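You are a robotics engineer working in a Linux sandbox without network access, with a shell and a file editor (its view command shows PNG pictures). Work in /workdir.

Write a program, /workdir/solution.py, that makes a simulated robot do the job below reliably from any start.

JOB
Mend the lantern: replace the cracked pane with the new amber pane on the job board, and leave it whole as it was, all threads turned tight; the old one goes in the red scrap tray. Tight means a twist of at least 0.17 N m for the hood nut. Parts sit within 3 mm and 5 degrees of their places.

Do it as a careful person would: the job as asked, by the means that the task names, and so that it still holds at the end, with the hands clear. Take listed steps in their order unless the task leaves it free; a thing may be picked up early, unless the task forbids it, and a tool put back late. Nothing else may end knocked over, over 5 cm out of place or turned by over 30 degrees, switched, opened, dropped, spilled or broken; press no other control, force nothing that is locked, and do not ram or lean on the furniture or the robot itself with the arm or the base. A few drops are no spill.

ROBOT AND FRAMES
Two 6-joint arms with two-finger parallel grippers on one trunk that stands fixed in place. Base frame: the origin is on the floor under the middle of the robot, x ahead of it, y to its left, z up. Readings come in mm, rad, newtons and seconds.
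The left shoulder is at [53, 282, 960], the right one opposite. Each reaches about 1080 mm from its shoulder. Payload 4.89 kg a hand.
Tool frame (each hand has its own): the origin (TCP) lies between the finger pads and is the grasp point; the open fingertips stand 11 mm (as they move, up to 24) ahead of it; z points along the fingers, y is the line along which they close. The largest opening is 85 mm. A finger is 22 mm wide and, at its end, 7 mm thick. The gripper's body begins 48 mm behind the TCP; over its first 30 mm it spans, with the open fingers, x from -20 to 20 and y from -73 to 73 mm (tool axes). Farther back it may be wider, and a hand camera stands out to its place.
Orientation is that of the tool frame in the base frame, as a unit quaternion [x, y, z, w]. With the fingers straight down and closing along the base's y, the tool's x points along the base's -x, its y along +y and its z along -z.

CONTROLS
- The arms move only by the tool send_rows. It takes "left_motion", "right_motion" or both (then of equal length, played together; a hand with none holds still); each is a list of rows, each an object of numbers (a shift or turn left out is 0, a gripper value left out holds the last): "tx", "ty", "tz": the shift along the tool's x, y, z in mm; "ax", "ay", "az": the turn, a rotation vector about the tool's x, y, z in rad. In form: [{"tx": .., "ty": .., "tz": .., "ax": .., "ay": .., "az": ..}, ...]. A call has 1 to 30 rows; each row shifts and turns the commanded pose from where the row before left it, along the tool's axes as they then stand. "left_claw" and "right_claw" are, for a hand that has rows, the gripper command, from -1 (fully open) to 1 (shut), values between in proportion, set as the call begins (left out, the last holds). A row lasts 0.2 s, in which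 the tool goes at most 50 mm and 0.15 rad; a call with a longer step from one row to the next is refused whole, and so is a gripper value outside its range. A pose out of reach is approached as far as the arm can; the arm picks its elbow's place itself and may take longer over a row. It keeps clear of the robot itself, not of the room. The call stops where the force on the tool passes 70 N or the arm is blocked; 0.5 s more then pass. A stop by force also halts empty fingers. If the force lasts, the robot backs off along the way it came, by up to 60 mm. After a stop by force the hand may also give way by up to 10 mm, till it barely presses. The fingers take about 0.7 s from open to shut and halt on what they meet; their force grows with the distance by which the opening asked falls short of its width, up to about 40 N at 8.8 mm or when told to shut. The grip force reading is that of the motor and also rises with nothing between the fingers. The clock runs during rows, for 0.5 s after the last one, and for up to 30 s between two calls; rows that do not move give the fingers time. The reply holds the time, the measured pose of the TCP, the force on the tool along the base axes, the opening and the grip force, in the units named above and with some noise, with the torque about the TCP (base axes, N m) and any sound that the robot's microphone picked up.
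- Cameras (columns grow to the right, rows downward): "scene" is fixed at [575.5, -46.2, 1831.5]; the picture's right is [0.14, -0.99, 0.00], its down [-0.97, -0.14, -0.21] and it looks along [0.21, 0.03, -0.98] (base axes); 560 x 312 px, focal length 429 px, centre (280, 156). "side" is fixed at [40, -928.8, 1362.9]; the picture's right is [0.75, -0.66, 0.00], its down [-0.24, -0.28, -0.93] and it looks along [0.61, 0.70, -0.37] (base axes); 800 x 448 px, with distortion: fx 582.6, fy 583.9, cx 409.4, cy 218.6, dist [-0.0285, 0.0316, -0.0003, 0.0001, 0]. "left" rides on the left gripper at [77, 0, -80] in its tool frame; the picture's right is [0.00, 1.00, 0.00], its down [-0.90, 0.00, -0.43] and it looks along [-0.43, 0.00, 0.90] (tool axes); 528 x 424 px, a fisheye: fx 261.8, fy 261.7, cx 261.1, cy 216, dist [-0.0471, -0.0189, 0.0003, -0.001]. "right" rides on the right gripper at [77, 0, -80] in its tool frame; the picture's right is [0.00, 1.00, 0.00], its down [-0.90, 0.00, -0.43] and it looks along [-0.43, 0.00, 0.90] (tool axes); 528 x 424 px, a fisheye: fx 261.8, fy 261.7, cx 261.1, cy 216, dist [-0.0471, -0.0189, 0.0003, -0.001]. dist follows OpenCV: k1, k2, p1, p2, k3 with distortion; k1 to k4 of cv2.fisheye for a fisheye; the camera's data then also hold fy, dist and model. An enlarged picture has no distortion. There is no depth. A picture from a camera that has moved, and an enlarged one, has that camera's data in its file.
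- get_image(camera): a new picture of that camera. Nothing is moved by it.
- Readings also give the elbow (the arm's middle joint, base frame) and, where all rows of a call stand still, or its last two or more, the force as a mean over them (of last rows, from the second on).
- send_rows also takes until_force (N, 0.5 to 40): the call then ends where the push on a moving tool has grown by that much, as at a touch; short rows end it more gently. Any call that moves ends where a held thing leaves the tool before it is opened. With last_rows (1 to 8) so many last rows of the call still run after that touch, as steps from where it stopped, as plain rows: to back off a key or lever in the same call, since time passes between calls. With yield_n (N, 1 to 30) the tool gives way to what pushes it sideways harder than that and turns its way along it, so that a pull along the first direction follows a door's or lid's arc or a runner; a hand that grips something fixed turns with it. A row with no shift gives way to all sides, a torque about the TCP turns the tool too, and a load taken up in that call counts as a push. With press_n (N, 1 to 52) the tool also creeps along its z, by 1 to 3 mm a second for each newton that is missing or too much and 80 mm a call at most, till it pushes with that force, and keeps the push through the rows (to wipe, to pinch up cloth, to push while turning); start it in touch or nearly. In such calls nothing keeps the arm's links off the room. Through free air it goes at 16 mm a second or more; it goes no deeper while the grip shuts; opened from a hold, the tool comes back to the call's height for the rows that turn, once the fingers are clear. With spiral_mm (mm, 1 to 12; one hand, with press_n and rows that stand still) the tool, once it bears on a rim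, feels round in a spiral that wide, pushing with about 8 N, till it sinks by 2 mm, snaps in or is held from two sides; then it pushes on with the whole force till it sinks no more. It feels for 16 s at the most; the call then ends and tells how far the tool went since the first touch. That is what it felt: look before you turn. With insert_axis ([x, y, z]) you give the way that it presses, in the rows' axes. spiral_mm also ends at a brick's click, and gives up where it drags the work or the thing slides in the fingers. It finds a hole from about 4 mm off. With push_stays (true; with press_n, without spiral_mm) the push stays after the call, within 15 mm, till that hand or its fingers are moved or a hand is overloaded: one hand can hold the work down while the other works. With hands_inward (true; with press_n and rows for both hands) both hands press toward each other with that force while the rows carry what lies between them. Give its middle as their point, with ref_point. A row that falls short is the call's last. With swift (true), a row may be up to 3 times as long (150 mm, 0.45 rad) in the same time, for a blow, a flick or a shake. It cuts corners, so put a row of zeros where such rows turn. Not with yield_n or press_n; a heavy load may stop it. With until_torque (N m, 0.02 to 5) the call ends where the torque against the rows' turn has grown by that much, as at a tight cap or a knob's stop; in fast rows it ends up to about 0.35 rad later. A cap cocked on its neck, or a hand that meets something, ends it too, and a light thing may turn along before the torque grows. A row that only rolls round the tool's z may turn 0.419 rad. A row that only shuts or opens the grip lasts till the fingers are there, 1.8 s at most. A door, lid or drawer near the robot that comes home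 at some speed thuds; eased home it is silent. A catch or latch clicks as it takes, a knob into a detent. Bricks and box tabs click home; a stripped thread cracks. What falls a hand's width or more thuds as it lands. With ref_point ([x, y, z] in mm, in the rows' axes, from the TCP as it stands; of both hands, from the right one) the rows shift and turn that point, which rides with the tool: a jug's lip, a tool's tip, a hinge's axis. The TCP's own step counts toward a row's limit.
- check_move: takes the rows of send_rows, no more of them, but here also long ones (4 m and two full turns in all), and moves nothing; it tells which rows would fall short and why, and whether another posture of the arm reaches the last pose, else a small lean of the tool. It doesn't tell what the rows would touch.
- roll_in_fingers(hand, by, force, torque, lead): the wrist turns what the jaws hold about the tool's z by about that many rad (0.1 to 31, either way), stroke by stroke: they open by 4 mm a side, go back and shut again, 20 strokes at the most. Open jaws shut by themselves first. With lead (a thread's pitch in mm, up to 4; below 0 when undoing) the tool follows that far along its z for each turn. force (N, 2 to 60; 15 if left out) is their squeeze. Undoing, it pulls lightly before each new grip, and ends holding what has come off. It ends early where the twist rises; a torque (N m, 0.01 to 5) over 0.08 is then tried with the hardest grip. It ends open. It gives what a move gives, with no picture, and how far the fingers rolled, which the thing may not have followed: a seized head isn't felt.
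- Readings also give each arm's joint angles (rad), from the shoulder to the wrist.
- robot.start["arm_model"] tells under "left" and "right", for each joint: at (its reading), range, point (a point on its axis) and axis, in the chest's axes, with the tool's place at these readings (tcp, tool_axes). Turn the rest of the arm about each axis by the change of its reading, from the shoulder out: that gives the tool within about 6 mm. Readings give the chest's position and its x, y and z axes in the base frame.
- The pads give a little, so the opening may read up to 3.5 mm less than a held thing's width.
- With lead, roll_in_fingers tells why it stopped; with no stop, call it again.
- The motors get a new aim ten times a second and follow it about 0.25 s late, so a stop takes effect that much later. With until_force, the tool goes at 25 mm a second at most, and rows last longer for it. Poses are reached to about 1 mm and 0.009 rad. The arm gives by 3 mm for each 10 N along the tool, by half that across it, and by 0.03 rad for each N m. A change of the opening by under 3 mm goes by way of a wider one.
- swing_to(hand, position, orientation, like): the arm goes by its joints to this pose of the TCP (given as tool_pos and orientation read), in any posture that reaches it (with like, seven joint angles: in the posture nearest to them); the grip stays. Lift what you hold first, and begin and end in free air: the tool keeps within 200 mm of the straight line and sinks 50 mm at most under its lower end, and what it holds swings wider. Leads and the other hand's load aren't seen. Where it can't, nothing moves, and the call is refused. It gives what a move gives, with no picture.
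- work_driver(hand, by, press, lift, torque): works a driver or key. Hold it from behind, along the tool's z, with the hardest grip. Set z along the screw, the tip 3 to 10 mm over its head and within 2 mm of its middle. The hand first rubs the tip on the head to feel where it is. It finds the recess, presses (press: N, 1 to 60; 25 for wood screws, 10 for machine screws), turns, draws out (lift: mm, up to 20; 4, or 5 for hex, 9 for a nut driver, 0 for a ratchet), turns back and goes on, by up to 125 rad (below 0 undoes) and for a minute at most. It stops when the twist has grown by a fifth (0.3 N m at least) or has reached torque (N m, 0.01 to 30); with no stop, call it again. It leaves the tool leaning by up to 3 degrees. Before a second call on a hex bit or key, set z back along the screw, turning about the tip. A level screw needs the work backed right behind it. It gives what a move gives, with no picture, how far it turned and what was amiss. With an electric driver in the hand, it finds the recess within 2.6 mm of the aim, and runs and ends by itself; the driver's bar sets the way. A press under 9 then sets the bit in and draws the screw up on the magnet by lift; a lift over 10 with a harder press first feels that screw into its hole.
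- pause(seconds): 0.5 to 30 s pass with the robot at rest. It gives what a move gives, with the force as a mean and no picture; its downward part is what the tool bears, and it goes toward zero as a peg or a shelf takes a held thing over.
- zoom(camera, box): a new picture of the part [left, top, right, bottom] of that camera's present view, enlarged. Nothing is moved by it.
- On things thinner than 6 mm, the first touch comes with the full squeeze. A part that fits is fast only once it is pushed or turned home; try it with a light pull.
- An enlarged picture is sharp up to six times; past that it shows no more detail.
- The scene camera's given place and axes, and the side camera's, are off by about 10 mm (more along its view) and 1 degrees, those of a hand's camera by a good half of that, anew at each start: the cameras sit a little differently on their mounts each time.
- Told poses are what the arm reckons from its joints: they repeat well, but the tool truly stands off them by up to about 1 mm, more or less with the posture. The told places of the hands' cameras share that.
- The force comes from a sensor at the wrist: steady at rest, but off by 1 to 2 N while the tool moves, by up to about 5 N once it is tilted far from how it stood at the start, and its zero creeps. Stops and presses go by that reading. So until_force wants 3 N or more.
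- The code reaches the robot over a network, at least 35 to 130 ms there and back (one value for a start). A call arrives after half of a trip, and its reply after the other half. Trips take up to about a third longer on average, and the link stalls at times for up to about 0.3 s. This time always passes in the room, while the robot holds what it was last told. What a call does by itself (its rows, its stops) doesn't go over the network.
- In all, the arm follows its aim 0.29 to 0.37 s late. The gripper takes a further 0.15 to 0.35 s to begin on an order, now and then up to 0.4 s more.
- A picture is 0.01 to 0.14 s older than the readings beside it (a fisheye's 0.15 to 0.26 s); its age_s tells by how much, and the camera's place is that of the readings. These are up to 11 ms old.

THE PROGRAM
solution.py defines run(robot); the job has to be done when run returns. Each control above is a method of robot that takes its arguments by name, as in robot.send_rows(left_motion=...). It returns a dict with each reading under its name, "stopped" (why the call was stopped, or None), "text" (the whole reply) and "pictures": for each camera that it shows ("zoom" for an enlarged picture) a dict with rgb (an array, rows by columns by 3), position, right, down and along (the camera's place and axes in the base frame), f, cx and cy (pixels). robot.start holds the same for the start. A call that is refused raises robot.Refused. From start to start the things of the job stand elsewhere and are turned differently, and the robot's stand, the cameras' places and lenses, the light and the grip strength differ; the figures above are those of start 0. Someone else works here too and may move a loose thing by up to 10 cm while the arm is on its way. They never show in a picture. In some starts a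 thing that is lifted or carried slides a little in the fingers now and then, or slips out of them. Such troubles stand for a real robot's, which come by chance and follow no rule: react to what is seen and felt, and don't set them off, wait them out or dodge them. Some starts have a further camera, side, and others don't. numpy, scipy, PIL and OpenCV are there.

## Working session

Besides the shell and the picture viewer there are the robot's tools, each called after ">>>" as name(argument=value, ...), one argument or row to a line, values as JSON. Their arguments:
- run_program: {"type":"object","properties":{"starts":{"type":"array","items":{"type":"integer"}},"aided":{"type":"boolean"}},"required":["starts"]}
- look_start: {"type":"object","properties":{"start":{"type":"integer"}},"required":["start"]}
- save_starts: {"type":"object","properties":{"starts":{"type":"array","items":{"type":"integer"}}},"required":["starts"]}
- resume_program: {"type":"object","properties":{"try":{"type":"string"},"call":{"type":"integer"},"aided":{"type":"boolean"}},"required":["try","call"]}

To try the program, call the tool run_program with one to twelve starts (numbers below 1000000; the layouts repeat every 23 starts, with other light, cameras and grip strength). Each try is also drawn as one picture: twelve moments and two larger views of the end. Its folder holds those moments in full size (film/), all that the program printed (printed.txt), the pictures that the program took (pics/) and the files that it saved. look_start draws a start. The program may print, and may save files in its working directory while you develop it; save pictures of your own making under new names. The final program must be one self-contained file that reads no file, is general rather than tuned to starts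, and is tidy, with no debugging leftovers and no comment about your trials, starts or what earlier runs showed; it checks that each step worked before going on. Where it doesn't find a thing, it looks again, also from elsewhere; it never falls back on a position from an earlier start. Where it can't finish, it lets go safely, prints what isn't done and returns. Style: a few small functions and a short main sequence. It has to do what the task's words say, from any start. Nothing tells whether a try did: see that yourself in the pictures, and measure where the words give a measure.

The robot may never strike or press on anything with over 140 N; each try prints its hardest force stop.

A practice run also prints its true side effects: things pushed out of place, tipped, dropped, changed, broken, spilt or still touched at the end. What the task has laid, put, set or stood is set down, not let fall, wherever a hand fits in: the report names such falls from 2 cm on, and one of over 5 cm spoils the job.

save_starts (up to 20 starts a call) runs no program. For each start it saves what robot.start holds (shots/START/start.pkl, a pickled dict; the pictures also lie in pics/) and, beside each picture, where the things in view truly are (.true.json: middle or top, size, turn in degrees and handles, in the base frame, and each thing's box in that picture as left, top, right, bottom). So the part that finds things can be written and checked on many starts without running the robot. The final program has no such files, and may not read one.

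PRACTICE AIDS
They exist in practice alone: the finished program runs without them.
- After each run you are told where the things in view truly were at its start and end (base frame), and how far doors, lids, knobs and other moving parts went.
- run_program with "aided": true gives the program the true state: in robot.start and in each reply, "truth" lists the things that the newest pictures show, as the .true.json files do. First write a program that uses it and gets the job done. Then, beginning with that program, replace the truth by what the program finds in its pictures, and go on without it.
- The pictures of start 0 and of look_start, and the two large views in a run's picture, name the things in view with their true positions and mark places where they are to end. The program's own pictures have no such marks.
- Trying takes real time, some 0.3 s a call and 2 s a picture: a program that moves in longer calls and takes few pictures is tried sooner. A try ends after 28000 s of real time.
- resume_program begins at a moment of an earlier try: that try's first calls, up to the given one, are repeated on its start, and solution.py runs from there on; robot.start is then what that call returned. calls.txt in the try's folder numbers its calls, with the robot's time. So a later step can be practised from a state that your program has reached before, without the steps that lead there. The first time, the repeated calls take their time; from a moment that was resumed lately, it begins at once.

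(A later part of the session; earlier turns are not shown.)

>>> run_program(
  starts=[128,129,130,131,132,133,134,135,136,137,138,139],
  aided=true,
)

```text
start 128: the program ran to its end; ended at 726 s after 215 calls; force stops 0; side effects: none; picture: runs/044_start128/film.png
truly, at the start (base frame, mm): amber pane middle [865.0, 200.0, 812.0], turned -90.0 degrees; amber pane middle [825.0, -50.0, 828.0], turned 0.0 degrees; amber pane middle [825.0, 50.0, 828.0], turned 0.0 degrees; brass keeper middle [825.0, 0.0, 892.0], turned -90.0 degrees; lantern hood middle [825.0, 0.0, 923.0], turned -90.0 degrees; hood nut middle [775.0, 50.0, 908.0], turned -90.0 degrees; hood nut middle [875.0, -50.0, 908.0], turned -90.0 degrees; cracked pane middle [775.0, 0.0, 828.0], turned -90.0 degrees; red scrap tray top [845.0, -290.0, 759.0], turned -90.0 degrees
truly, at the end (base frame, mm): amber pane middle [870.0, 200.0, 812.0], turned -90.0 degrees; amber pane middle [825.0, -51.0, 828.0], turned 0.0 degrees; brass keeper middle [825.0, -1.0, 892.0], turned -90.0 degrees; lantern hood middle [825.0, -1.0, 923.0], turned -90.0 degrees; hood nut middle [779.0, 104.0, 768.0], turned -2.0 degrees; hood nut middle [875.0, -51.0, 908.0], turned -90.0 degrees; cracked pane middle [775.0, -1.0, 828.0], turned -90.0 degrees; red scrap tray top [845.0, -290.0, 759.0], turned -90.0 degrees; lantern frame middle [825.0, -1.0, 830.0], turned -90.0 degrees; job board middle [795.0, 0.0, 755.0], turned -90.0 degrees; scrap tray middle [845.0, -290.0, 770.0], turned -90.0 degrees
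A drop at [-72.  44. 209.]
   found [-91.   9.   8.] up -1.0 err [0.5 0.5 0.6] tyaw 1
B drop at [-48.  54. 209.]
   found [-45. 104.  13.] up -0.0 err [ 0.4 -0.3 -0.2] tya
   the left hand met something on its way down
   the left hand met something on its way down
   the left hand met something on its way down
   the left hand met something on its way down
   the left hand met something on its way down
t 726.1 pics 46 cpu 179

start 129: the program ran to its end; ended at 802 s after 299 calls; force stops 0; side effects: lantern nut0 on the floor; picture: runs/044_start129/film.png
truly, at the start (base frame, mm): amber pane middle [865.0, 200.0, 812.0], turned -90.0 degrees; amber pane middle [825.0, -50.0, 828.0], turned 0.0 degrees; amber pane middle [825.0, 50.0, 828.0], turned 0.0 degrees; brass keeper middle [825.0, 0.0, 892.0], turned -90.0 degrees; lantern hood middle [825.0, 0.0, 923.0], turned -90.0 degrees; hood nut middle [775.0, 50.0, 908.0], turned -90.0 degrees; hood nut middle [875.0, -50.0, 908.0], turned -90.0 degrees; cracked pane middle [775.0, 0.0, 828.0], turned -90.0 degrees; red scrap tray top [845.0, -290.0, 759.0], turned -90.0 degrees
truly, at the end (base frame, mm): amber pane middle [865.0, 200.0, 812.0], turned -90.0 degrees; amber pane middle [825.0, -52.0, 828.0], turned 0.0 degrees; amber pane middle [825.0, 48.0, 828.0], turned 0.0 degrees; brass keeper middle [825.0, -2.0, 892.0], turned -90.0 degrees; lantern hood middle [825.0, -2.0, 923.0], turned -90.0 degrees; hood nut middle [186.0, 239.0, 7.0], turned -179.0 degrees; hood nut middle [875.0, -52.0, 908.0], turned -90.0 degrees; cracked pane middle [775.0, -2.0, 828.0], turned -90.0 degrees; red scrap tray top [845.0, -290.0, 759.0], turned -90.0 degrees; lantern frame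 middle [824.0, -2.0, 830.0], turned -90.0 degrees; job board middle [795.0, 0.0, 755.0], turned -90.0 degrees; scrap tray middle [845.0, -290.0, 770.0], turned -90.0 degrees
B drop at [-32. 138. 209.]
   found [-29. 143.   7.] up 1.0 err [ 0.  -0.1  0.4] tya
A drop at [-77.  43. 209.]
   found [-175.  -78.    7.] up 1.0 err [ 0.  -0.8  0.4] tya
B drop at [-38. 104. 209.]
   found [-46.  78.   7.] up 1.0 err [ 0.  -0.4  0.4] tya
   the left hand met something on its way down
A drop at [-77.  44. 209.]
   found [-104.   88.    7.] up 1.0 err [-0.1 -0.4  0.4] tya
B drop at [-34. 125. 209.]
   found [  1. 291.   8.] up -1.0 err [-0.9  0.6  0.4] tya
A drop at [-135.   31.  209.]
   cannot find the near nut
   cannot find the near nut
t 801.9 pics 80 cpu 168

start 130: the program ran to its end; ended at 531 s after 158 calls; force stops 0; side effects: none; picture: runs/044_start130/film.png
truly, at the start (base frame, mm): amber pane middle [865.0, 150.0, 812.0], turned -90.0 degrees; amber pane middle [825.0, -100.0, 828.0], turned 0.0 degrees; amber pane middle [825.0, 0.0, 828.0], turned 0.0 degrees; brass keeper middle [825.0, -50.0, 892.0], turned -90.0 degrees; lantern hood middle [825.0, -50.0, 923.0], turned -90.0 degrees; hood nut middle [775.0, 0.0, 908.0], turned -90.0 degrees; hood nut middle [875.0, -100.0, 908.0], turned -90.0 degrees; cracked pane middle [775.0, -50.0, 828.0], turned -90.0 degrees; red scrap tray top [845.0, -340.0, 759.0], turned -90.0 degrees; scrap tray middle [845.0, -340.0, 770.0], turned -90.0 degrees
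truly, at the end (base frame, mm): amber pane middle [865.0, 150.0, 812.0], turned -90.0 degrees; amber pane middle [825.0, -100.0, 828.0], turned 0.0 degrees; brass keeper middle [825.0, -50.0, 892.0], turned -90.0 degrees; lantern hood middle [825.0, -50.0, 923.0], turned -90.0 degrees; hood nut middle [736.0, -78.0, 768.0], turned -169.0 degrees; hood nut middle [875.0, -100.0, 908.0], turned -90.0 degrees; cracked pane middle [775.0, -50.0, 828.0], turned -90.0 degrees; red scrap tray top [845.0, -340.0, 759.0], turned -90.0 degrees; lantern frame middle [824.0, -50.0, 830.0], turned -90.0 degrees; job board middle [795.0, -50.0, 755.0], turned -90.0 degrees; scrap tray middle [845.0, -340.0, 770.0], turned -90.0 degrees
A drop at [-112.   37.  209.]
   found [-124.   34.    7.] up 1.0 err [ 0.2 -0.3  0.4] tya
B drop at [-29. 150. 209.]
   found [-30. 149.   7.] up 1.0 err [-0.1 -0.1  0.4] tya
A drop at [-61.  48. 209.]
   found [-90. -28.  12.] up -0.0 err [-0.2 -1.3 -0.4] tya
   no hand can get at the near nut
   no hand can get at the near nut
   no hand can get at the near nut
   no hand can get at the near nut
   no hand can get at the near nut
t 530.7 pics 42 cpu 336

start 131: the program ran to its end; ended at 1349 s after 467 calls; force stops 0; side effects: lantern nut0 is still touched; picture: runs/044_start131/film.png
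truly, at the start (base frame, mm): amber pane middle [865.0, 250.0, 812.0], turned -90.0 degrees; amber pane middle [825.0, 0.0, 828.0], turned 0.0 degrees; amber pane middle [825.0, 100.0, 828.0], turned 0.0 degrees; brass keeper middle [825.0, 50.0, 892.0], turned -90.0 degrees; lantern hood middle [825.0, 50.0, 923.0], turned -90.0 degrees; hood nut middle [775.0, 100.0, 908.0], turned -90.0 degrees; hood nut middle [875.0, 0.0, 908.0], turned -90.0 degrees; cracked pane middle [775.0, 50.0, 828.0], turned -90.0 degrees; red scrap tray top [845.0, -240.0, 759.0], turned -90.0 degrees; scrap tray middle [845.0, -240.0, 770.0], turned -90.0 degrees
truly, at the end (base frame, mm): amber pane middle [865.0, 250.0, 812.0], turned -90.0 degrees; amber pane middle [825.0, 0.0, 828.0], turned 0.0 degrees; brass keeper middle [825.0, 50.0, 892.0], turned -90.0 degrees; lantern hood middle [825.0, 50.0, 923.0], turned -90.0 degrees; hood nut middle [686.0, 80.0, 762.0], turned -175.0 degrees; hood nut middle [875.0, 0.0, 908.0], turned -90.0 degrees; cracked pane middle [775.0, 50.0, 828.0], turned -90.0 degrees; red scrap tray top [845.0, -240.0, 759.0], turned -90.0 degrees; job board middle [795.0, 50.0, 755.0], turned -90.0 degrees; lantern frame middle [824.0, 50.0, 830.0], turned -90.0 degrees; scrap tray middle [845.0, -240.0, 770.0], turned -90.0 degrees
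B drop at [-44.  76. 209.]
   found [-41.  91.   7.] up 1.0 err [ 0.2 -0.6  0.4] tya
A drop at [-134.   31.  209.]
   found [-141.   29.    7.] up 1.0 err [-0.3  0.4  0.4] tya
B drop at [-43.  82. 209.]
   found [-40.  99.   7.] up 1.0 err [-0.3 -0.6  0.4] tya
A drop at [-69.  45. 209.]
   found [-157.  140.    7.] up -1.0 err [-1.2  0.2  0.4] tya
B drop at [-45.  69. 209.]
   found [-42.  90.   7.] up 1.0 err [ 0.2 -0.9  0.4] tya
A drop at [-82.  43. 209.]
   found [-107.   38.    7.] up 1.0 err [-0.5 -0.8  0.4] tya
B drop at [-29. 150. 209.]
   found [-13. 295.   7.] up 1.0 err [-1.2  0.1  0.4] tya
A drop at [-96.  40. 209.]
   found [-160.   10.    7.] up -1.0 err [-0.2 -0.5  0.4] tya
B drop at [-45.  71. 209.]
   found [  3. 245.   7.] up -1.0 err [-1.  -0.6  0.4] tya
A drop at [-103.   38.  209.]
   found [-176. -237.    7.] up -1.0 err [ 1.6 -1.2  0.4] tya
B drop at [-34. 124. 209.]
   found [-31. 142.   7.] up 1.0 err [-0.6 -0.   0.4] tya
A drop at [-132.   32.  209.]
   found [-142.   29.    7.] up 1.0 err [-1.1 -0.6  0.4] tya
END nothing bears the near nut
t 1349.2 pics 99 cpu 243

start 132: the program ran to its end; ended at 613 s after 182 calls; force stops 0; side effects: none; picture: runs/044_start132/film.png
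truly, at the start (base frame, mm): amber pane middle [865.0, 300.0, 812.0], turned -90.0 degrees; amber pane middle [825.0, 50.0, 828.0], turned 0.0 degrees; amber pane middle [825.0, 150.0, 828.0], turned 0.0 degrees; brass keeper middle [825.0, 100.0, 892.0], turned -90.0 degrees; lantern hood middle [825.0, 100.0, 923.0], turned -90.0 degrees; hood nut middle [775.0, 150.0, 908.0], turned -90.0 degrees; hood nut middle [875.0, 50.0, 908.0], turned -90.0 degrees; cracked pane middle [775.0, 100.0, 828.0], turned -90.0 degrees; red scrap tray top [845.0, -190.0, 759.0], turned -90.0 degrees
truly, at the end (base frame, mm): amber pane middle [865.0, 300.0, 812.0], turned -90.0 degrees; amber pane middle [825.0, 50.0, 828.0], turned 0.0 degrees; brass keeper middle [826.0, 100.0, 892.0], turned -90.0 degrees; lantern hood middle [826.0, 100.0, 923.0], turned -90.0 degrees; hood nut middle [687.0, 145.0, 762.0], turned -60.0 degrees; hood nut middle [875.0, 50.0, 908.0], turned -90.0 degrees; cracked pane middle [776.0, 100.0, 828.0], turned -90.0 degrees; red scrap tray top [815.0, -209.0, 759.0], turned -111.0 degrees; job board middle [795.0, 100.0, 755.0], turned -90.0 degrees; lantern frame middle [825.0, 100.0, 830.0], turned -90.0 degrees; scrap tray middle [815.0, -209.0, 770.0], turned -111.0 degrees; louvre job board middle [975.0, 195.0, 515.0], turned -90.0 degrees
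A drop at [-139.   30.  209.]
   found [-139.   29.    7.] up 1.0 err [-0.1 -1.   0.4] tya
B drop at [-29. 150. 209.]
   found [-31. 150.   7.] up 1.0 err [ 0.1 -0.3  0.4] tya
A drop at [-107.   37.  209.]
   found [ -68. -234.   12.] up -0.0 err [3.3 0.2 0.6] tyaw -
   the fingers missed the near nut
   the fingers bumped into something at the near nut
   the fingers bumped into something at the near nut
t 613.2 pics 45 cpu 237

start 133: the program ran to its end; ended at 1016 s after 358 calls; force stops 0; side effects: lantern nut0 on the floor; picture: runs/044_start133/film.png
truly, at the start (base frame, mm): amber pane middle [865.0, 150.0, 812.0], turned -90.0 degrees; amber pane middle [825.0, -100.0, 828.0], turned 0.0 degrees; amber pane middle [825.0, 0.0, 828.0], turned 0.0 degrees; brass keeper middle [825.0, -50.0, 892.0], turned -90.0 degrees; lantern hood middle [825.0, -50.0, 923.0], turned -90.0 degrees; hood nut middle [775.0, 0.0, 908.0], turned -90.0 degrees; hood nut middle [875.0, -100.0, 908.0], turned -90.0 degrees; cracked pane middle [775.0, -50.0, 828.0], turned -90.0 degrees; red scrap tray top [845.0, -340.0, 759.0], turned -90.0 degrees
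truly, at the end (base frame, mm): amber pane middle [865.0, 150.0, 812.0], turned -90.0 degrees; amber pane middle [825.0, -100.0, 828.0], turned 0.0 degrees; amber pane middle [826.0, 0.0, 828.0], turned 0.0 degrees; brass keeper middle [826.0, -50.0, 892.0], turned -91.0 degrees; lantern hood middle [826.0, -50.0, 923.0], turned -91.0 degrees; hood nut middle [497.0, -175.0, 7.0], turned -86.0 degrees; hood nut middle [875.0, -100.0, 908.0], turned -91.0 degrees; cracked pane middle [775.0, -50.0, 828.0], turned -90.0 degrees; red scrap tray top [845.0, -340.0, 759.0], turned -90.0 degrees; lantern frame middle [825.0, -50.0, 830.0], turned -90.0 degrees; job board middle [795.0, -50.0, 755.0], turned -90.0 degrees; scrap tray middle [845.0, -340.0, 770.0], turned -90.0 degrees
B drop at [-30. 150. 209.]
   found [-30. 150.   7.] up 1.0 err [-0.4 -0.   0.4] tya
A drop at [-79.  43. 209.]
   found [-79.  64.   7.] up -1.0 err [-0.3 -0.3  0.4] tya
B drop at [-30. 150. 209.]
   found [-31. 150.   7.] up 1.0 err [-0.3 -0.3  0.4] tya
A drop at [-111.   36.  209.]
   found [-125.   33.    7.] up -1.0 err [-0.5 -0.7  0.4] tya
B drop at [-30. 150. 209.]
   found [-87. 238.   7.] up -1.0 err [ 0.3 -0.4  0.4] tya
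A drop at [-105.   37.  209.]
   found [-56. 172.  12.] up -0.0 err [ 0.8 -0.6 -0.4] tya
B drop at [-30. 150. 209.]
   found [-30. 150.   7.] up 1.0 err [ 0.3 -0.5  0.4] tya
A drop at [-134.   31.  209.]
   cannot find the near nut
   cannot find the near nut
t 1015.7 pics 97 cpu 232

start 134: the program ran to its end; ended at 1491 s after 517 calls; force stops 0; side effects: lantern nut0 is still touched; picture: runs/044_start134/film.png
truly, at the start (base frame, mm): amber pane middle [865.0, 200.0, 812.0], turned -90.0 degrees; amber pane middle [825.0, -50.0, 828.0], turned 0.0 degrees; amber pane middle [825.0, 50.0, 828.0], turned 0.0 degrees; brass keeper middle [825.0, 0.0, 892.0], turned -90.0 degrees; lantern hood middle [825.0, 0.0, 923.0], turned -90.0 degrees; hood nut middle [775.0, 50.0, 908.0], turned -90.0 degrees; hood nut middle [875.0, -50.0, 908.0], turned -90.0 degrees; cracked pane middle [775.0, 0.0, 828.0], turned -90.0 degrees; red scrap tray top [845.0, -290.0, 759.0], turned -90.0 degrees
truly, at the end (base frame, mm): amber pane middle [865.0, 200.0, 812.0], turned -90.0 degrees; amber pane middle [825.0, -51.0, 828.0], turned 0.0 degrees; brass keeper middle [825.0, -1.0, 892.0], turned -90.0 degrees; lantern hood middle [825.0, -1.0, 923.0], turned -90.0 degrees; hood nut middle [684.0, 30.0, 762.0], turned 144.0 degrees; hood nut middle [875.0, -51.0, 908.0], turned -90.0 degrees; cracked pane middle [775.0, -1.0, 828.0], turned -90.0 degrees; red scrap tray top [845.0, -290.0, 759.0], turned -90.0 degrees; job board middle [795.0, 0.0, 755.0], turned -90.0 degrees; lantern frame middle [824.0, -1.0, 830.0], turned -90.0 degrees; scrap tray middle [845.0, -290.0, 770.0], turned -90.0 degrees
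B drop at [-47.  64. 209.]
   found [-51. 139.  12.] up 0.0 err [-0.7  1.1 -0. ] tya
A drop at [-121.   34.  209.]
   found [-177.  -53.    7.] up -1.0 err [-0.  -0.2  0.8] tya
B drop at [-37. 110. 209.]
   found [-27. 112.   7.] up -1.0 err [0.9 0.6 0.8] tyaw -
A drop at [-139.   30.  209.]
   found [-23. 173.   7.] up -1.0 err [0.4 0.6 0.8] tyaw -
B drop at [-42.  90. 209.]
   found [-33. 125.   7.] up 1.0 err [0.8 0.2 0.8] tyaw -
A drop at [-139.   30.  209.]
   found [-162. -137.    7.] up -1.0 err [0.7 0.3 0.8] tyaw 4
B drop at [-31. 141. 209.]
   found [-66.  93.   7.] up 1.0 err [0.2 0.4 0.8] tyaw -
A drop at [-125.   33.  209.]
   found [-140.   31.    7.] up 1.0 err [0.6 0.4 0.8] tyaw -
B drop at [-33. 130. 209.]
   found [-49.  82.   7.] up 1.0 err [1.  0.5 0.8] tyaw -
A drop at [-75.  45. 209.]
   found [-123.   56.    7.] up -1.0 err [0.2 1.  0.8] tyaw 1
B drop at [-39. 101. 209.]
   found [-50.  85.   7.] up 1.0 err [0.7 0.9 0.8] tyaw 9
A drop at [-78.  44. 209.]
   found [-102.   40.    7.] up 1.0 err [0.2 0.3 0.8] tyaw 1
END nothing bears the near nut
t 1491.2 pics 107 cpu 268

start 135: the program ran to its end; ended at 597 s after 243 calls; force stops 0; side effects: none; picture: runs/044_start135/film.png
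truly, at the start (base frame, mm): amber pane middle [865.0, 300.0, 812.0], turned -90.0 degrees; amber pane middle [825.0, 50.0, 828.0], turned 0.0 degrees; brass keeper middle [825.0, 100.0, 892.0], turned -90.0 degrees; lantern hood middle [825.0, 100.0, 923.0], turned -90.0 degrees; hood nut middle [775.0, 150.0, 908.0], turned -90.0 degrees; hood nut middle [875.0, 50.0, 908.0], turned -90.0 degrees; cracked pane middle [775.0, 100.0, 828.0], turned -90.0 degrees; red scrap tray top [845.0, -190.0, 759.0], turned -90.0 degrees
truly, at the end (base frame, mm): amber pane middle [865.0, 300.0, 812.0], turned -90.0 degrees; amber pane middle [825.0, 50.0, 828.0], turned 0.0 degrees; amber pane middle [825.0, 150.0, 828.0], turned 0.0 degrees; brass keeper middle [825.0, 100.0, 892.0], turned -90.0 degrees; lantern hood middle [825.0, 100.0, 923.0], turned -90.0 degrees; hood nut middle [632.0, 737.0, 749.0], turned -82.0 degrees; hood nut middle [875.0, 50.0, 908.0], turned -90.0 degrees; cracked pane middle [775.0, 100.0, 828.0], turned -90.0 degrees; red scrap tray top [845.0, -190.0, 759.0], turned -90.0 degrees; lantern frame middle [824.0, 100.0, 830.0], turned -90.0 degrees; job board middle [795.0, 100.0, 755.0], turned -90.0 degrees
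B drop at [-46.  66. 209.]
   found [-41.  88.   7.] up 1.0 err [-0.4 -0.4  0.4] tya
A drop at [-90.  41. 209.]
   found [-112.   39.    7.] up 1.0 err [ 0.3 -0.   0.4] tya
B drop at [-37. 110. 209.]
   found [-35. 126.   7.] up 1.0 err [-0.5 -1.   0.4] tya
   the near nut slipped out of the fingers
A drop at [-94.  40. 209.]
   cannot find the near nut
   cannot find the near nut
t 597.4 pics 73 cpu 143

start 136: the program ran to its end; ended at 953 s after 341 calls; force stops 0; side effects: lantern nut0 on the floor; picture: runs/044_start136/film.png
truly, at the start (base frame, mm): amber pane middle [865.0, 200.0, 812.0], turned -90.0 degrees; amber pane middle [825.0, -50.0, 828.0], turned 0.0 degrees; amber pane middle [825.0, 50.0, 828.0], turned 0.0 degrees; brass keeper middle [825.0, 0.0, 892.0], turned -90.0 degrees; lantern hood middle [825.0, 0.0, 923.0], turned -90.0 degrees; hood nut middle [775.0, 50.0, 908.0], turned -90.0 degrees; hood nut middle [875.0, -50.0, 908.0], turned -90.0 degrees; cracked pane middle [775.0, 0.0, 828.0], turned -90.0 degrees; red scrap tray top [845.0, -290.0, 759.0], turned -90.0 degrees
truly, at the end (base frame, mm): amber pane middle [865.0, 200.0, 812.0], turned -90.0 degrees; amber pane middle [825.0, -51.0, 828.0], turned 0.0 degrees; amber pane middle [826.0, 49.0, 828.0], turned 0.0 degrees; brass keeper middle [825.0, -1.0, 892.0], turned -90.0 degrees; lantern hood middle [825.0, -1.0, 923.0], turned -90.0 degrees; hood nut middle [580.0, -344.0, 7.0], turned -81.0 degrees; hood nut middle [875.0, -51.0, 908.0], turned -90.0 degrees; cracked pane middle [775.0, 0.0, 828.0], turned -90.0 degrees; red scrap tray top [845.0, -290.0, 759.0], turned -90.0 degrees; lantern frame middle [825.0, -1.0, 830.0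], turned -90.0 degrees; job board middle [795.0, 0.0, 755.0], turned -90.0 degrees; scrap tray middle [845.0, -290.0, 770.0], turned -90.0 degrees
B drop at [-41.  91. 209.]
   found [-32. 122.   7.] up 1.0 err [0.2 0.1 0.3] tyaw 1
   the fingers missed the near nut
A drop at [-68.  45. 209.]
   found [-98.  41.   7.] up 1.0 err [-0.3  1.   0.3] tya
B drop at [-32. 133. 209.]
   found [-30. 156.   7.] up 1.0 err [-1.  -0.4  0.3] tya
A drop at [-95.  40. 209.]
   found [-125.   33.    7.] up 1.0 err [-0.6  0.5  0.3] tya
B drop at [-36. 118. 209.]
   found [-34. 132.   7.] up 1.0 err [-0.1  0.4  0.3] tya
A drop at [-120.   34.  209.]
   found [ 46. 236.  12.] up -0.0 err [  -3.4  288.2 -140.
   the near nut is no longer where it was
   the near nut is no longer where it was
   the near nut is no longer where it was
   cannot find the near nut
t 953.4 pics 104 cpu 299

start 137: the program ran to its end; ended at 629 s after 242 calls; force stops 0; side effects: none; picture: runs/044_start137/film.png
truly, at the start (base frame, mm): amber pane middle [865.0, 200.0, 812.0], turned -90.0 degrees; amber pane middle [825.0, -50.0, 828.0], turned 0.0 degrees; amber pane middle [825.0, 50.0, 828.0], turned 0.0 degrees; brass keeper middle [825.0, 0.0, 892.0], turned -90.0 degrees; lantern hood middle [825.0, 0.0, 923.0], turned -90.0 degrees; hood nut middle [775.0, 50.0, 908.0], turned -90.0 degrees; hood nut middle [875.0, -50.0, 908.0], turned -90.0 degrees; cracked pane middle [775.0, 0.0, 828.0], turned -90.0 degrees; red scrap tray top [845.0, -290.0, 759.0], turned -90.0 degrees; scrap tray middle [845.0, -290.0, 770.0], turned -90.0 degrees
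truly, at the end (base frame, mm): 
A drop at [-130.   32.  209.]
   found [-135.   31.    7.] up 1.0 err [-0.5 -0.3  0.7] tya
B drop at [-36. 116. 209.]
   found [-32. 138.   7.] up 1.0 err [-0.5  0.6  0.7] tya
A drop at [-108.   37.  209.]
   found [-134.   35.    7.] up -1.0 err [-0.1 -0.   0.7] tya
B drop at [-43.  86. 209.]
   found [-38. 113.   7.] up 1.0 err [0.  0.  0.7] tyaw -
A drop at [-80.  43. 209.]
   cannot find the near nut
   cannot find the near nut
t 628.8 pics 77 cpu 176

start 138: the program ran to its end; ended at 1483 s after 502 calls; force stops 0; side effects: none; picture: runs/044_start138/film.png
truly, at the start (base frame, mm): amber pane middle [865.0, 250.0, 812.0], turned -90.0 degrees; amber pane middle [825.0, 0.0, 828.0], turned 0.0 degrees; amber pane middle [825.0, 100.0, 828.0], turned 0.0 degrees; brass keeper middle [825.0, 50.0, 892.0], turned -90.0 degrees; lantern hood middle [825.0, 50.0, 923.0], turned -90.0 degrees; hood nut middle [775.0, 100.0, 908.0], turned -90.0 degrees; hood nut middle [875.0, 0.0, 908.0], turned -90.0 degrees; cracked pane middle [775.0, 50.0, 828.0], turned -90.0 degrees; red scrap tray top [845.0, -240.0, 759.0], turned -90.0 degrees
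truly, at the end (base frame, mm): amber pane middle [865.0, 250.0, 812.0], turned -90.0 degrees; amber pane middle [825.0, 0.0, 828.0], turned 0.0 degrees; brass keeper middle [825.0, 50.0, 892.0], turned -90.0 degrees; lantern hood middle [825.0, 50.0, 923.0], turned -90.0 degrees; hood nut middle [686.0, 49.0, 762.0], turned -30.0 degrees; hood nut middle [875.0, 0.0, 908.0], turned -90.0 degrees; cracked pane middle [775.0, 50.0, 828.0], turned -90.0 degrees; red scrap tray top [845.0, -240.0, 759.0], turned -90.0 degrees; job board middle [795.0, 50.0, 755.0], turned -90.0 degrees; lantern frame middle [824.0, 50.0, 830.0], turned -90.0 degrees; scrap tray middle [845.0, -240.0, 770.0], turned -90.0 degrees
B drop at [-39.  96. 209.]
   found [-35. 123.   7.] up 1.0 err [0.2 1.  0.1] tyaw -
A drop at [-132.   33.  210.]
   found [-142.   32.    8.] up 1.0 err [0.2 0.9 0.1] tyaw -
B drop at [-45.  68. 209.]
   found [-56.  78.   8.] up 0.99 err [ 0.4  3.5 -2.6] tya
   the near nut is no longer where it was
   the near nut is no longer where it was
   the near nut is no longer where it was
A drop at [-139.   31.  210.]
   found [-140.   32.    8.] up 1.0 err [-0.2  0.2  0.1] tya
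B drop at [-29. 146. 209.]
   found [-31.  96.   7.] up 1.0 err [0.7 0.2 0.1] tyaw 2
   the near nut is no longer where it was
A drop at [-96.  40. 210.]
   found [-126.   34.    8.] up 1.0 err [-0.1  0.4  0.1] tya
B drop at [-48.  54. 209.]
   found [-55.  98.   7.] up 1.0 err [-0.2  1.   0.1] tya
   the near nut slipped out of the fingers
A drop at [-132.   33.  210.]
   found [-148.   19.   13.] up 0.0 err [-1.1 -0.2 -0.7] tya
B drop at [-41.  88. 209.]
   found [-50.  91.   7.] up -1.0 err [1.1 0.2 0.1] tyaw 1
A drop at [-139.   31.  210.]
   found [-87. 198.   7.] up -1.0 err [-1.9  0.6  0.1] tya
   the near nut slipped out of the fingers
   the near nut slipped out of the fingers
t 1483.0 pics 120 cpu 304

start 139: the program ran to its end; ended at 1612 s after 558 calls; force stops 0; side effects: lantern nut0 on the floor; picture: runs/044_start139/film.png
truly, at the start (base frame, mm): amber pane middle [865.0, 200.0, 812.0], turned -90.0 degrees; amber pane middle [825.0, -50.0, 828.0], turned 0.0 degrees; amber pane middle [825.0, 50.0, 828.0], turned 0.0 degrees; brass keeper middle [825.0, 0.0, 892.0], turned -90.0 degrees; lantern hood middle [825.0, 0.0, 923.0], turned -90.0 degrees; hood nut middle [775.0, 50.0, 908.0], turned -90.0 degrees; hood nut middle [875.0, -50.0, 908.0], turned -90.0 degrees; cracked pane middle [775.0, 0.0, 828.0], turned -90.0 degrees; red scrap tray top [845.0, -290.0, 759.0], turned -90.0 degrees
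truly, at the end (base frame, mm): amber pane middle [865.0, 200.0, 812.0], turned -90.0 degrees; amber pane middle [825.0, -51.0, 828.0], turned 0.0 degrees; amber pane middle [825.0, 49.0, 828.0], turned 0.0 degrees; brass keeper middle [825.0, -1.0, 892.0], turned -90.0 degrees; lantern hood middle [825.0, -1.0, 923.0], turned -90.0 degrees; hood nut middle [1372.0, 236.0, 12.0], turned 148.0 degrees; hood nut middle [875.0, -50.0, 908.0], turned -90.0 degrees; cracked pane middle [775.0, -1.0, 828.0], turned -90.0 degrees; red scrap tray top [845.0, -290.0, 759.0], turned -90.0 degrees; lantern frame middle [824.0, -1.0, 830.0], turned -90.0 degrees; job board middle [795.0, 0.0, 755.0], turned -90.0 degrees; scrap tray middle [845.0, -290.0, 770.0], turned -90.0 degrees
B drop at [-41.  98. 209.]
   found [-40. 107.   7.] up 1.0 err [ 0.5  0.3 -0.3] tya
A drop at [-86.  42. 209.]
   found [-106.   37.    7.] up 1.0 err [ 0.2 -0.1 -0.3] tya
B drop at [-35. 125. 209.]
   found [ 20. 516.  -7.] up -1.0 err [-0.7 -0.1  0.2] tya
A drop at [-140.   29.  209.]
   found [-141.   30.    7.] up 1.0 err [ 0.2  0.2 -0.3] tya
B drop at [-45.  76. 209.]
   found [-41.  99.   7.] up 1.0 err [-0.6  0.5 -0.3] tya
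A drop at [-91.  40. 209.]
   found [-68. 116.   7.] up -1.0 err [ 0.8  0.7 -0.3] tya
B drop at [-46.  75. 209.]
   found [ 12. 250.   7.] up -1.0 err [ 0.2  0.1 -0.3] tya
A drop at [-100.   38.  209.]
   found [-125.   15.   12.] up -0.0 err [ 0.4 -0.7 -1.1] tya
B drop at [-30. 150. 209.]
   found [ -4. 320.   7.] up -1.0 err [ 1.2  1.3 -0.3] tya
A drop at [-70.  45. 209.]
   found [-83.  75.   7.] up -1.0 err [ 0.2 -0.1 -0.3] tya
B drop at [-37. 116. 209.]
   cannot find the near nut
   cannot find the near nut
t 1611.9 pics 134 cpu 349
```

```bash
cd /workdir && grep -rh "slipped" runs/0[0-3]*/printed.txt runs/04[0-3]*/printed.txt | sort | uniq -c; echo; for s in 128 132; do echo "=== $s"; awk '/^DROP/{n=NR} {a[NR]=$0} END{for(i=n;i<=NR && i<n+60;i++) print a[i]}' runs/044_start$s/log.txt | cut -c1-175 | grep -v "^  (hunt\|(tint" | head -$([ $s = 128 ] && echo 22 || echo 60); done
```

```text
      1 TROUBLE a part slipped out of the fingers 399.3 330.9
      6 the far nut slipped out of the fingers
      9 the hood slipped out of the fingers
      7 the keeper slipped out of the fingers
     11 the near nut slipped out of the fingers
      1 the new pane slipped out of the fingers

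=== 128
DROP B
    l t=281.7 n=2 [791.1, 127.2, 989.5] F [-0.3, 0.0, -0.5] Tz 0.01 op 40.0 {'t_claw': 0.06} 
    l t=282.6 n=1 [791.1, 127.2, 989.5] F [0.3, -0.2, -0.4] Tz 0.02 op 40.0 {'_force': 15.0} 
    l t=285.5 n=8 [649.4, 34.7, 1003.5] F [0.4, -0.4, 0.1] Tz 0.02 op 85.3 {'t_claw': -1.0} 
  identify near nut False #28 0.07 0.07 0.07 0.07 [678.8  34.6 755.6   0.    0.  -29.7] -> [678.8  34.6 755.6   0.    0.  -29.7] 
    l t=292.1 n=8 [762.1, 127.2, 1003.6] F [-0.3, -0.3, -0.3] Tz 0.01 op 85.3 {'t_claw': -1.0} 
  identify near nut False #30 0.41 0.41 0.40 0.40 [855.4 174.6 755.6   0.    0.    0. ] -> [678.8  34.6 755.6   0.    0.  -29.7] 
  identify near nut False #31 0.36 0.36 0.36 0.36 [855.4 224.6 755.6   0.    0.    0. ] -> [678.8  34.6 755.6   0.    0.  -29.7] 
  identify near nut True #32 0.80 0.77 0.77 0.76 [780.4  99.6 755.6   0.    0.    0. ] -> [780.4 110.7 767.8  69.2  69.3 -69.2] err [ 0.4 -0.3 -0.2] tyaw 0.0 tilt 90
  hunt near nut True #32 0.80 0.77 0.77 0.76
    l t=307.5 n=7 [716.8, 29.7, 1004.0] F [0.4, 0.2, -0.3] Tz 0.0 op 85.3 {'t_claw': -1.0} 
  spot near nut 33 [-140.   30.    0.]
  plan near nut None
  plan near nut None
  plan near nut ('left', (90, 55), (-90, 55), array([678.1,  44.6, 767.7, -69.3,  69.3,  69.3]))
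    l t=328.0 n=17 [780.5, 116.3, 988.8] F [0.4, -1.1, -0.1] Tz -0.08 op 40.7 {'t_claw': 0.05} 
    l t=334.9 n=15 [781.0, 116.7, 843.9] F [0.9, 0.0, -0.2] Tz -0.14 op 40.7 {'_force': 8.0} 
  sight near nut True #34 0.84 [779.4 111.8 767.8  69.3  69.3 -69.3] err [-0.6  0.8 -0.2] tyaw 0.0 tilt 90
    l t=337.4 n=3 [780.1, 117.5, 811.9] F [0.9, -0.3, 0.1] Tz -0.15 op 40.7 {'_force': 8.0} 
    l t=338.7 n=3 [780.1, 117.4, 811.9] F [1.0, -0.2, 0.3] Tz -0.16 op 40.7  
    l t=340.8 n=7 [779.6, 116.8, 780.4] F [0.8, 0.0, -0.1] Tz -0.11 op 40.7 {'_force': 4.0} 
    l t=342.4 n=1 [779.4, 116.8, 780.4] F [0.4, -0.1, 0.0] Tz -0.06 op 24.8 {'t_claw': 1.0} 
=== 132
DROP A
    l t=267.9 n=2 [686.6, 129.0, 989.0] F [0.1, 0.4, 0.7] Tz 0.0 op 39.6 {'t_claw': 0.07} 
    l t=269.1 n=1 [686.6, 129.0, 989.0] F [0.6, 0.3, 1.0] Tz -0.01 op 39.6 {'_force': 15.0} 
    l t=272.2 n=8 [764.5, 249.6, 1003.2] F [-0.4, 0.7, 0.8] Tz -0.01 op 84.8 {'t_claw': -1.0} 
  identify near nut False #29 0.08 0.08 0.08 0.08 [794.6 249.6 755.4   0.    0.  -15.1] -> [794.6 249.6 755.4   0.    0.  -15.1] 
    l t=279.3 n=8 [656.8, 129.3, 1003.1] F [0.3, 0.0, 0.6] Tz -0.02 op 84.8 {'t_claw': -1.0} 
  identify near nut True #31 0.75 0.73 0.68 0.60 [ 757.7 -131.9  755.4    0.     0.     0. ] -> [ 753.5 -139.8  767.6  -39.2   83.7   39.2] err [3.3 0.2 0.6] tyaw -40.0 tilt 9
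  hunt near nut True #31 0.75 0.73 0.68 0.60
    l t=285.7 n=6 [716.0, 130.1, 1003.4] F [0.4, 0.6, 0.2] Tz -0.01 op 84.8 {'t_claw': -1.0} 
  spot near nut 32 [-140.   30.    0.]
  plan near nut None
  plan near nut None
  plan near nut None
  plan near nut None
  plan near nut None
  plan near nut None
  plan near nut None
  plan near nut None
  plan near nut ('right', (70, 0), (110, 0), array([677.6,  96.6, 767.6, -69.3,  69.3,  69.3]))
    l t=318.8 n=11 [540.4, 340.7, 1077.1] F [0.0, 0.6, 1.0] Tz 0.01 op 84.8  
    r t=323.0 n=13 [763.1, -126.7, 988.5] F [-0.3, -0.4, -0.1] Tz 0.03 op 40.4 {'t_claw': 0.05} 
    r t=329.9 n=15 [763.7, -127.2, 844.1] F [-0.2, -0.6, 0.4] Tz 0.03 op 40.4 {'_force': 8.0} 
  sight near nut True #33 0.79 [ 752.2 -138.3  767.6  -38.1   84.    38.1] err [2.1 1.4 0.6] tyaw -40.0 tilt 90
    r t=332.5 n=3 [763.1, -126.5, 811.6] F [-0.2, -0.7, 0.3] Tz 0.03 op 40.4 {'_force': 8.0} 
    r t=334.4 n=6 [762.9, -125.9, 785.2] F [0.0, -0.5, 0.7] Tz 0.04 op 40.4 {'_force': 4.0} 
    r t=340.2 n=1 [762.8, -126.0, 785.5] F [-0.6, -0.6, 0.9] Tz -0.02 op 12.8 {'t_claw': 1.0} 
TROUBLE the fingers missed the near nut
    r t=341.7 n=2 [762.8, -126.0, 785.5] F [-0.5, -0.1, 0.2] Tz 0.02 op 25.2 {'t_claw': 0.42} 
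    r t=350.6 n=17 [763.1, -125.0, 988.2] F [0.3, -0.1, -0.5] Tz 0.02 op 25.2 {'_force': 15.0} 
    r t=354.6 n=13 [722.6, -137.8, 1003.7] F [0.2, -0.3, 0.0] Tz 0.02 op 85.2 {'t_claw': -1.0} 
  identify near nut True #34 0.79 0.77 0.77 0.76 [ 752.2 -138.3  767.6  -38.1   84.    38.1] -> [ 745.6 -139.1  767.6   15.4   89.   -15.4] err [ 0.1 -1.1  0.6] tyaw -108.0 ti
    r t=362.0 n=10 [714.8, 130.1, 1002.9] F [-0.3, -0.8, 0.2] Tz 0.01 op 85.2 {'t_claw': -1.0} 
  spot near nut 35 [-140.   30.    0.]
  plan near nut None
  plan near nut None
  plan near nut None
  plan near nut None
  plan near nut None
  plan near nut None
  plan near nut None
  plan near nut None
  plan near nut ('right', (0, 0), (110, 0), array([677.6,  96.6, 767.6, -69.3,  69.3,  69.3]))
    r t=395.9 n=11 [761.6, -144.2, 988.7] F [-0.3, -0.1, 0.1] Tz 0.03 op 40.4 {'t_claw': 0.05} 
    r t=402.8 n=15 [760.9, -144.2, 843.9] F [-0.4, -0.3, 0.2] Tz 0.03 op 40.4 {'_force': 8.0} 
  sight near nut True #36 0.73 [ 746.  -138.9  767.6   15.    89.1  -15. ] err [ 0.4 -0.9  0.6] tyaw -108.0 tilt 90
    r t=405.4 n=3 [761.0, -144.3, 812.0] F [0.1, -0.4, 0.3] Tz 0.02 op 40.4 {'_force': 8.0} 
    r t=406.6 n=6 [761.5, -144.1, 807.5] F [-0.3, -1.2, 1.5] Tz 0.04 op 40.4 {'_force': 4.0} ['stopped in row 3 (right hand): the force on the tool changed by as much as was a
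TROUBLE the fingers bumped into something at the near nut
    r t=408.2 n=2 [761.5, -144.1, 807.5] F [0.0, -0.9, 0.4] Tz 0.05 op 52.4 {'t_claw': -0.23} 
    r t=416.1 n=16 [760.9, -144.2, 988.4] F [0.1, -0.5, -0.4] Tz 0.01 op 52.4 {'_force': 15.0} 
    r t=418.5 n=6 [715.6, -139.4, 1003.6] F [0.2, -0.4, -0.2] Tz 0.02 op 85.2 {'t_claw': -1.0} 
  identify near nut True #37 0.77 0.76 0.76 0.76 [ 746.  -138.9  767.6   15.    89.1  -15. ] -> [ 745.8 -139.6  767.6   15.2   89.   -15.2] err [ 0.3 -1.5  0.6] tyaw -108.0 ti
    r t=425.9 n=10 [714.6, 129.5, 1003.8] F [-0.1, -0.6, -0.2] Tz 0.01 op 85.2 {'t_claw': -1.0} 
```

```bash
cd /workdir && cat rp.py | head -40; cat cov.py | head -50; cat src/c_vision.py
```

```text
"""replays identify calls of recorded runs with the present source"""
import sys,re,glob,time,os
for _f in ('a_geom','b_shapes','c_vision','d_arm','e_bench','f_job'): exec(open(f'/workdir/src/{_f}.py').read())
from ds import *
np.set_printoptions(suppress=True, precision=1, linewidth=200)
def show(T): return np.r_[T[:3,3],rotvec(T)/DEG]
class FakeArm:
    def __init__(s,*a): s.part=None
    def read(s,k): return s.opening
    def picture(s,*a): return s.pic
Arm=FakeArm
def bench_at(d):
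    b=Bench(None); a=b.arm; a.opening,a.pic,a.tool,a.camera=d['opening'],d['pic'],d['tool'],d['camera']
    b.level=d['board']; P={p.name:p for p in b.things}
    b.mounted=[P[n] for n in d['mounted']]
    for n,p in P.items(): p.pose=d['poses'].get(n)
    if b.board.pose is None and b.level and b.lantern.pose is not None and not os.environ.get('NOBOARD'): b.board.pose=pose((795,50*round(b.lantern.pose[1,3]/50),b.level))
    return b,P
def calls(run):
    for l in open(run+'/log.txt'):
        m=re.match(r'  identify (.*?) (True|False) #(\d+) ([\d.]+).*?\[(.*?)\] -> (?:\[(.*?)\])?',l)
        if m:
            v=np.array(m[5].split(),float); r=np.array(m[6].split(),float) if m[6] else None
            yield m[1],m[2]=='True',int(m[3]),float(m[4]),pose(v[:3],v[3:]*DEG),r
def draw(p, shape, T, scale=1, reach=0.35):
    im=cv2.resize(p.lens['rgb'],None,fx=scale,fy=scale,interpolation=cv2.INTER_CUBIC)
    m=p.match(shape.at(T),reach)
    if m:
        for a,w in zip(p.project(m.points),m.weights):
            c=(0,255,0) if w>0.4 else (0,120,255)
            cv2.circle(im,(int(((a.real+0.5)*scale-0.5)*16),int(((a.imag+0.5)*scale-0.5)*16)),24,c,-1,cv2.LINE_AA,4)
    return im
SC=[]
_fit=Picture.fit
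def _f(s,*a,**k):
    r=_fit(s,*a,**k); SC.append(r); return r
Picture.fit=_f
TI=[]
_ti=Picture.share_of_tint
def _t(s,*a):
import sys,pickle,time
for _f in ('a_geom','b_shapes','c_vision','d_arm','e_bench','f_job'): exec(open(f'/workdir/src/{_f}.py').read())
np.set_printoptions(suppress=True, precision=1, linewidth=200)
class R: start=pickle.load(open('/workdir/shots/0/start.pkl','rb'))
def world(y0,which=1):
    b=Bench(R); b.level=755.; n=b.nuts[which]; b.mounted.remove(n)
    b.put(b.lantern,pose((825,y0,755))); b.board.pose=pose((795,y0,755)); b.tray.pose=pose((845,y0-290,755)); b.new.pose=pose((865,y0+200,755))
    spots=[pose((710+dx,y0-130+dy,755)) for dx,dy in ((0,0),(-26,0),(0,-26),(-26,-26),(-20,26),(26,-20))]
    return b,n,spots
if __name__=='__main__':
    b,n,spots=world(0)
    n.pose=pose((859,-43,901),(0,0,183*DEG))@n.rests[1]
    print(apply(n.pose,(0,0,7)),n.pose[:3,2])
    t=time.time(); w=way_to_park(b,n,spots,n.odd_grips); print(time.time()-t)
    if w:
        for T in (w.start,w.goal): print((T@w.grip)[:3,3],(T@w.grip)[:3,2].round(2)*100,w.arm.name,w.arm.roll(T@w.grip)/DEG,T[:3,2]*100)
# ---------------------------------------------------------------- pictures and fitting

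FINE = (1, 1, 0.7, 0.5, 0.35, 0.35)  # how many mm an edge may be off, round by round of a fit
MEDIUM = (3, 2, 1.4) + FINE[1:]
ROUGH = (4, 4, 3, 3, 2, 2, 1.4, 1, 0.7, 0.5)

Match = namedtuple('Match', 'points pixels normals weights score')


def project(lens, camera, points):
    """Pixels as complex numbers: column + row * 1j."""
    p = apply(inv(camera), points)
    ray = (p[..., 0] + 1j * p[..., 1]) / np.maximum(p[..., 2], 1)
    if lens.get('model') == 'fisheye':
        angle = np.minimum(np.arctan(abs(ray)), 1.3)
        ray *= angle * np.polyval([*lens['dist'][::-1], 1], angle ** 2) / (abs(ray) + 1e-12)
    return ray * lens['f'] + lens['cx'] + 1j * lens['cy'] - (0.5 + 0.5j)


def sample(image, at):
    return cv2.remap(image, at.real.astype(np.float32), at.imag.astype(np.float32), cv2.INTER_LINEAR)


def look_up(labels, at):
    return labels.take((np.rint(at.imag) * labels.shape[1] + np.rint(at.real)).astype(int), mode='clip')


def across(field, at, normal):
    """Strength of the edges that run square to a normal."""
    e, twice = sample(field, at), normal * normal
    return e[..., 0] * twice.real + e[..., 1] * twice.imag


def best(fits, expected=pose(), per_mm=0.0):
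    """The fit with the highest score, less a penalty for its distance from an expected pose."""
    return max(fits, key=lambda fit: fit[1] - per_mm * distance(fit[0], expected))


class Picture:
    """A picture, the pose of its camera, and the shapes that stand in its view."""

    def __init__(self, lens, camera, cover):
        self.lens, self.camera, self.eye, self.cover = lens, camera, camera[:3, 3], cover
        self.colours = np.log(cv2.GaussianBlur(lens['rgb'].astype(np.float32), (0, 0), 0.8) + 15)
        dy, dx = np.gradient(self.colours, axis=(0, 1))
        self.edges = np.dstack([(dx * dx - dy * dy).sum(2), (2 * dx * dy).sum(2)])
        self.blots = np.zeros(self.edges.shape[:2], np.uint8)

    def project(self, points):
        return project(self.lens, self.camera, points)

    def scale(self, points):
        return self.lens['f'] / np.linalg.norm(points - self.eye, axis=-1)

    def shows(self, points):
        rows, columns = self.edges.shape[:2]
        off = self.project(points) - (columns + 1j * rows) / 2
        sideways = abs(off) if self.lens.get('model') == 'fisheye' else abs(off.real)
        return (sideways < columns / 2 - 5) & (abs(off.imag) < rows / 2 - 5) & ~self.cover.hides(self.eye, points)

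    def patches(self, points):
        """Numbers the smooth patches of the picture; gives the one that each point shows in, or 0."""
        _, labels = cv2.connectedComponents((np.linalg.norm(self.edges, axis=2) < 0.1 ** 2).astype(np.uint8), connectivity=4)
        return self.shows(points) * look_up(labels, self.project(points))

    def tinted(self, bounds):
        """Which pixels have a tint, or glare that may hide it."""
        green = self.colours[..., 1]
        return (cv2.inRange(-np.diff(self.colours), *bounds) > 0) | (green > green.max() - 0.06)

    def share_of_tint(self, points, bounds):
        """How much of the picture's patch that some points span has a tint."""
        at, patch = self.project(points), np.zeros(self.edges.shape[:2], np.uint8)
        cv2.fillConvexPoly(patch, cv2.convexHull(np.column_stack([at.real, at.imag]).astype(np.int32)), 1)
        return (patch & self.tinted(bounds)).sum() / (patch.sum() + 1)

    def keep_tint(self, bounds):
        self.edges *= cv2.dilate(self.tinted(bounds).astype(np.uint8), np.ones((7, 7)))[..., None]

    def blot_out_cover(self):
        """Wipes out the edges that known things account for."""
        edges = self.cover.seen_from(self.eye)
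        edges = edges[self.shows(edges[:, 0])]
        ends = self.project(edges[:, :1] + edges[:, 1:2] * [[-2], [2]])
        for (a, b), scale in zip(ends, self.scale(edges[:, 0])):
            cv2.line(self.blots, (round(a.real), round(a.imag)), (round(b.real), round(b.imag)), 1, int(3 + 2 * scale))
        self.edges[self.blots > 0] = 0

    def lines(self, edges, shift=0):
        """Pixels of edge points, and the edges' normals in the picture."""
        at = self.project(edges[:, 0] + shift)
        along = self.project(edges[:, 0] + edges[:, 1] + shift) - at
        return at, 1j * along / (abs(along) + 1e-9)

    def match(self, shape, reach):
        """For the visible edge points: the nearest clear edge in the picture and how well it agrees (0 to 1)."""
        own = shape.seen_from(self.eye)
        edges = own[self.shows(own[:, 0]) & (look_up(self.blots, self.project(own[:, 0])) == 0)]
        if len(edges) < 8:
            return None
        at, normal = self.lines(edges)
        scale = self.scale(edges[:, 0])
        width = np.maximum(reach * scale, 0.8)[:, None]
        offsets = np.arange(-np.ceil(2.5 * width.max()) - 1, np.ceil(2.5 * width.max()) + 1.1, 0.5)
        strength = np.sqrt(np.maximum(across(self.edges, at[:, None] + normal[:, None] * offsets, normal[:, None]), 0))
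        before, here, after = strength[:, :-4], strength[:, 2:-2], strength[:, 4:]
        peak = offsets[2:-2] + 0.5 * (after - before) / np.maximum(2 * here - before - after, 1e-6)
        is_peak = (here >= strength[:, 1:-3]) & (here >= strength[:, 3:-1]) & (here > np.maximum(before, after))
        agree = is_peak * here ** 2 / (here ** 2 + 0.04 ** 2) * np.exp(-0.5 * (peak / width) ** 2)
        nearest = np.arange(len(at)), agree.argmax(1)
        _, cell, crowd = np.unique(np.round(at / (3 * scale.mean())), return_inverse=True, return_counts=True)
        score = np.average(agree[nearest], weights=1 / crowd[cell]) * min(1, len(edges) / (0.6 * len(own)))
        return Match(edges[:, 0], at + normal * peak[nearest], normal / scale, agree[nearest], score)

    def fit(self, shape, guess, doubt, reaches=MEDIUM, axes=None):
        """The pose near a guess that lays a shape's edges on the picture's, and its score.

        The doubt in the guess is three shifts and three turns, along and about the base's axes or given ones.
        """
        axes = pose(guess[:3, 3]) if axes is None else axes

        def moved(x):
            return axes @ pose(*(x * doubt).reshape(2, 3)) @ inv(axes) @ guess

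        def errors(x):
            return ((self.project(apply(moved(x), points)) - found.pixels) * found.normals.conj()).real * weights

        x = np.zeros(6)
        for reach in reaches:
            found = self.match(shape.at(moved(x)), reach)
            if found is None:
                return guess, 0.0
            points, weights = apply(inv(moved(x)), found.points), np.sqrt(found.weights) / (2 * reach)
            error = errors(x)
            slopes = np.array([errors(x + step) - error for step in 0.01 * np.eye(6)]) / 0.01
            x -= np.linalg.solve(slopes @ slopes.T + np.eye(6), slopes @ error + x)
        return moved(x), found.score

    def search(self, shape, guess, extent, turns, step):
        """The poses, shifted and turned on the level from a guess, whose edges agree best with the picture."""
        xs, ys = (np.arange(-(e // step), e // step + 1) * step for e in extent)
        shifts = np.stack(np.meshgrid(xs, ys, 0, indexing='ij'), -1).reshape(-1, 1, 3)
        field = self.edges / (np.linalg.norm(self.edges, axis=2, keepdims=True) + 0.05 ** 2)
        field = cv2.GaussianBlur(field, (0, 0), 0.35 * step * self.scale(guess[:3, 3]))
        poses = [pose(guess[:3, 3], (0, 0, a)) @ pose(-guess[:3, 3]) @ guess for a in turns]
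        scores = []
        for T in poses:
            edges = shape.at(T).seen_from(self.eye)
            edges = edges[::len(edges) // 80 + 1]
            scores.append(np.concatenate([across(field, *self.lines(edges, some)).mean(1)
                                          for some in np.array_split(shifts, len(shifts) // 2000 + 1)]))
        turn, top = np.argmax(scores, 0), np.max(scores, 0).reshape(len(xs), len(ys))
        peaks = np.flatnonzero(top == cv2.dilate(top, np.ones((5, 5))))
        return [pose(shifts[k, 0]) @ poses[turn[k]] for k in peaks[np.argsort(-top.flat[peaks])[:4]]]
```

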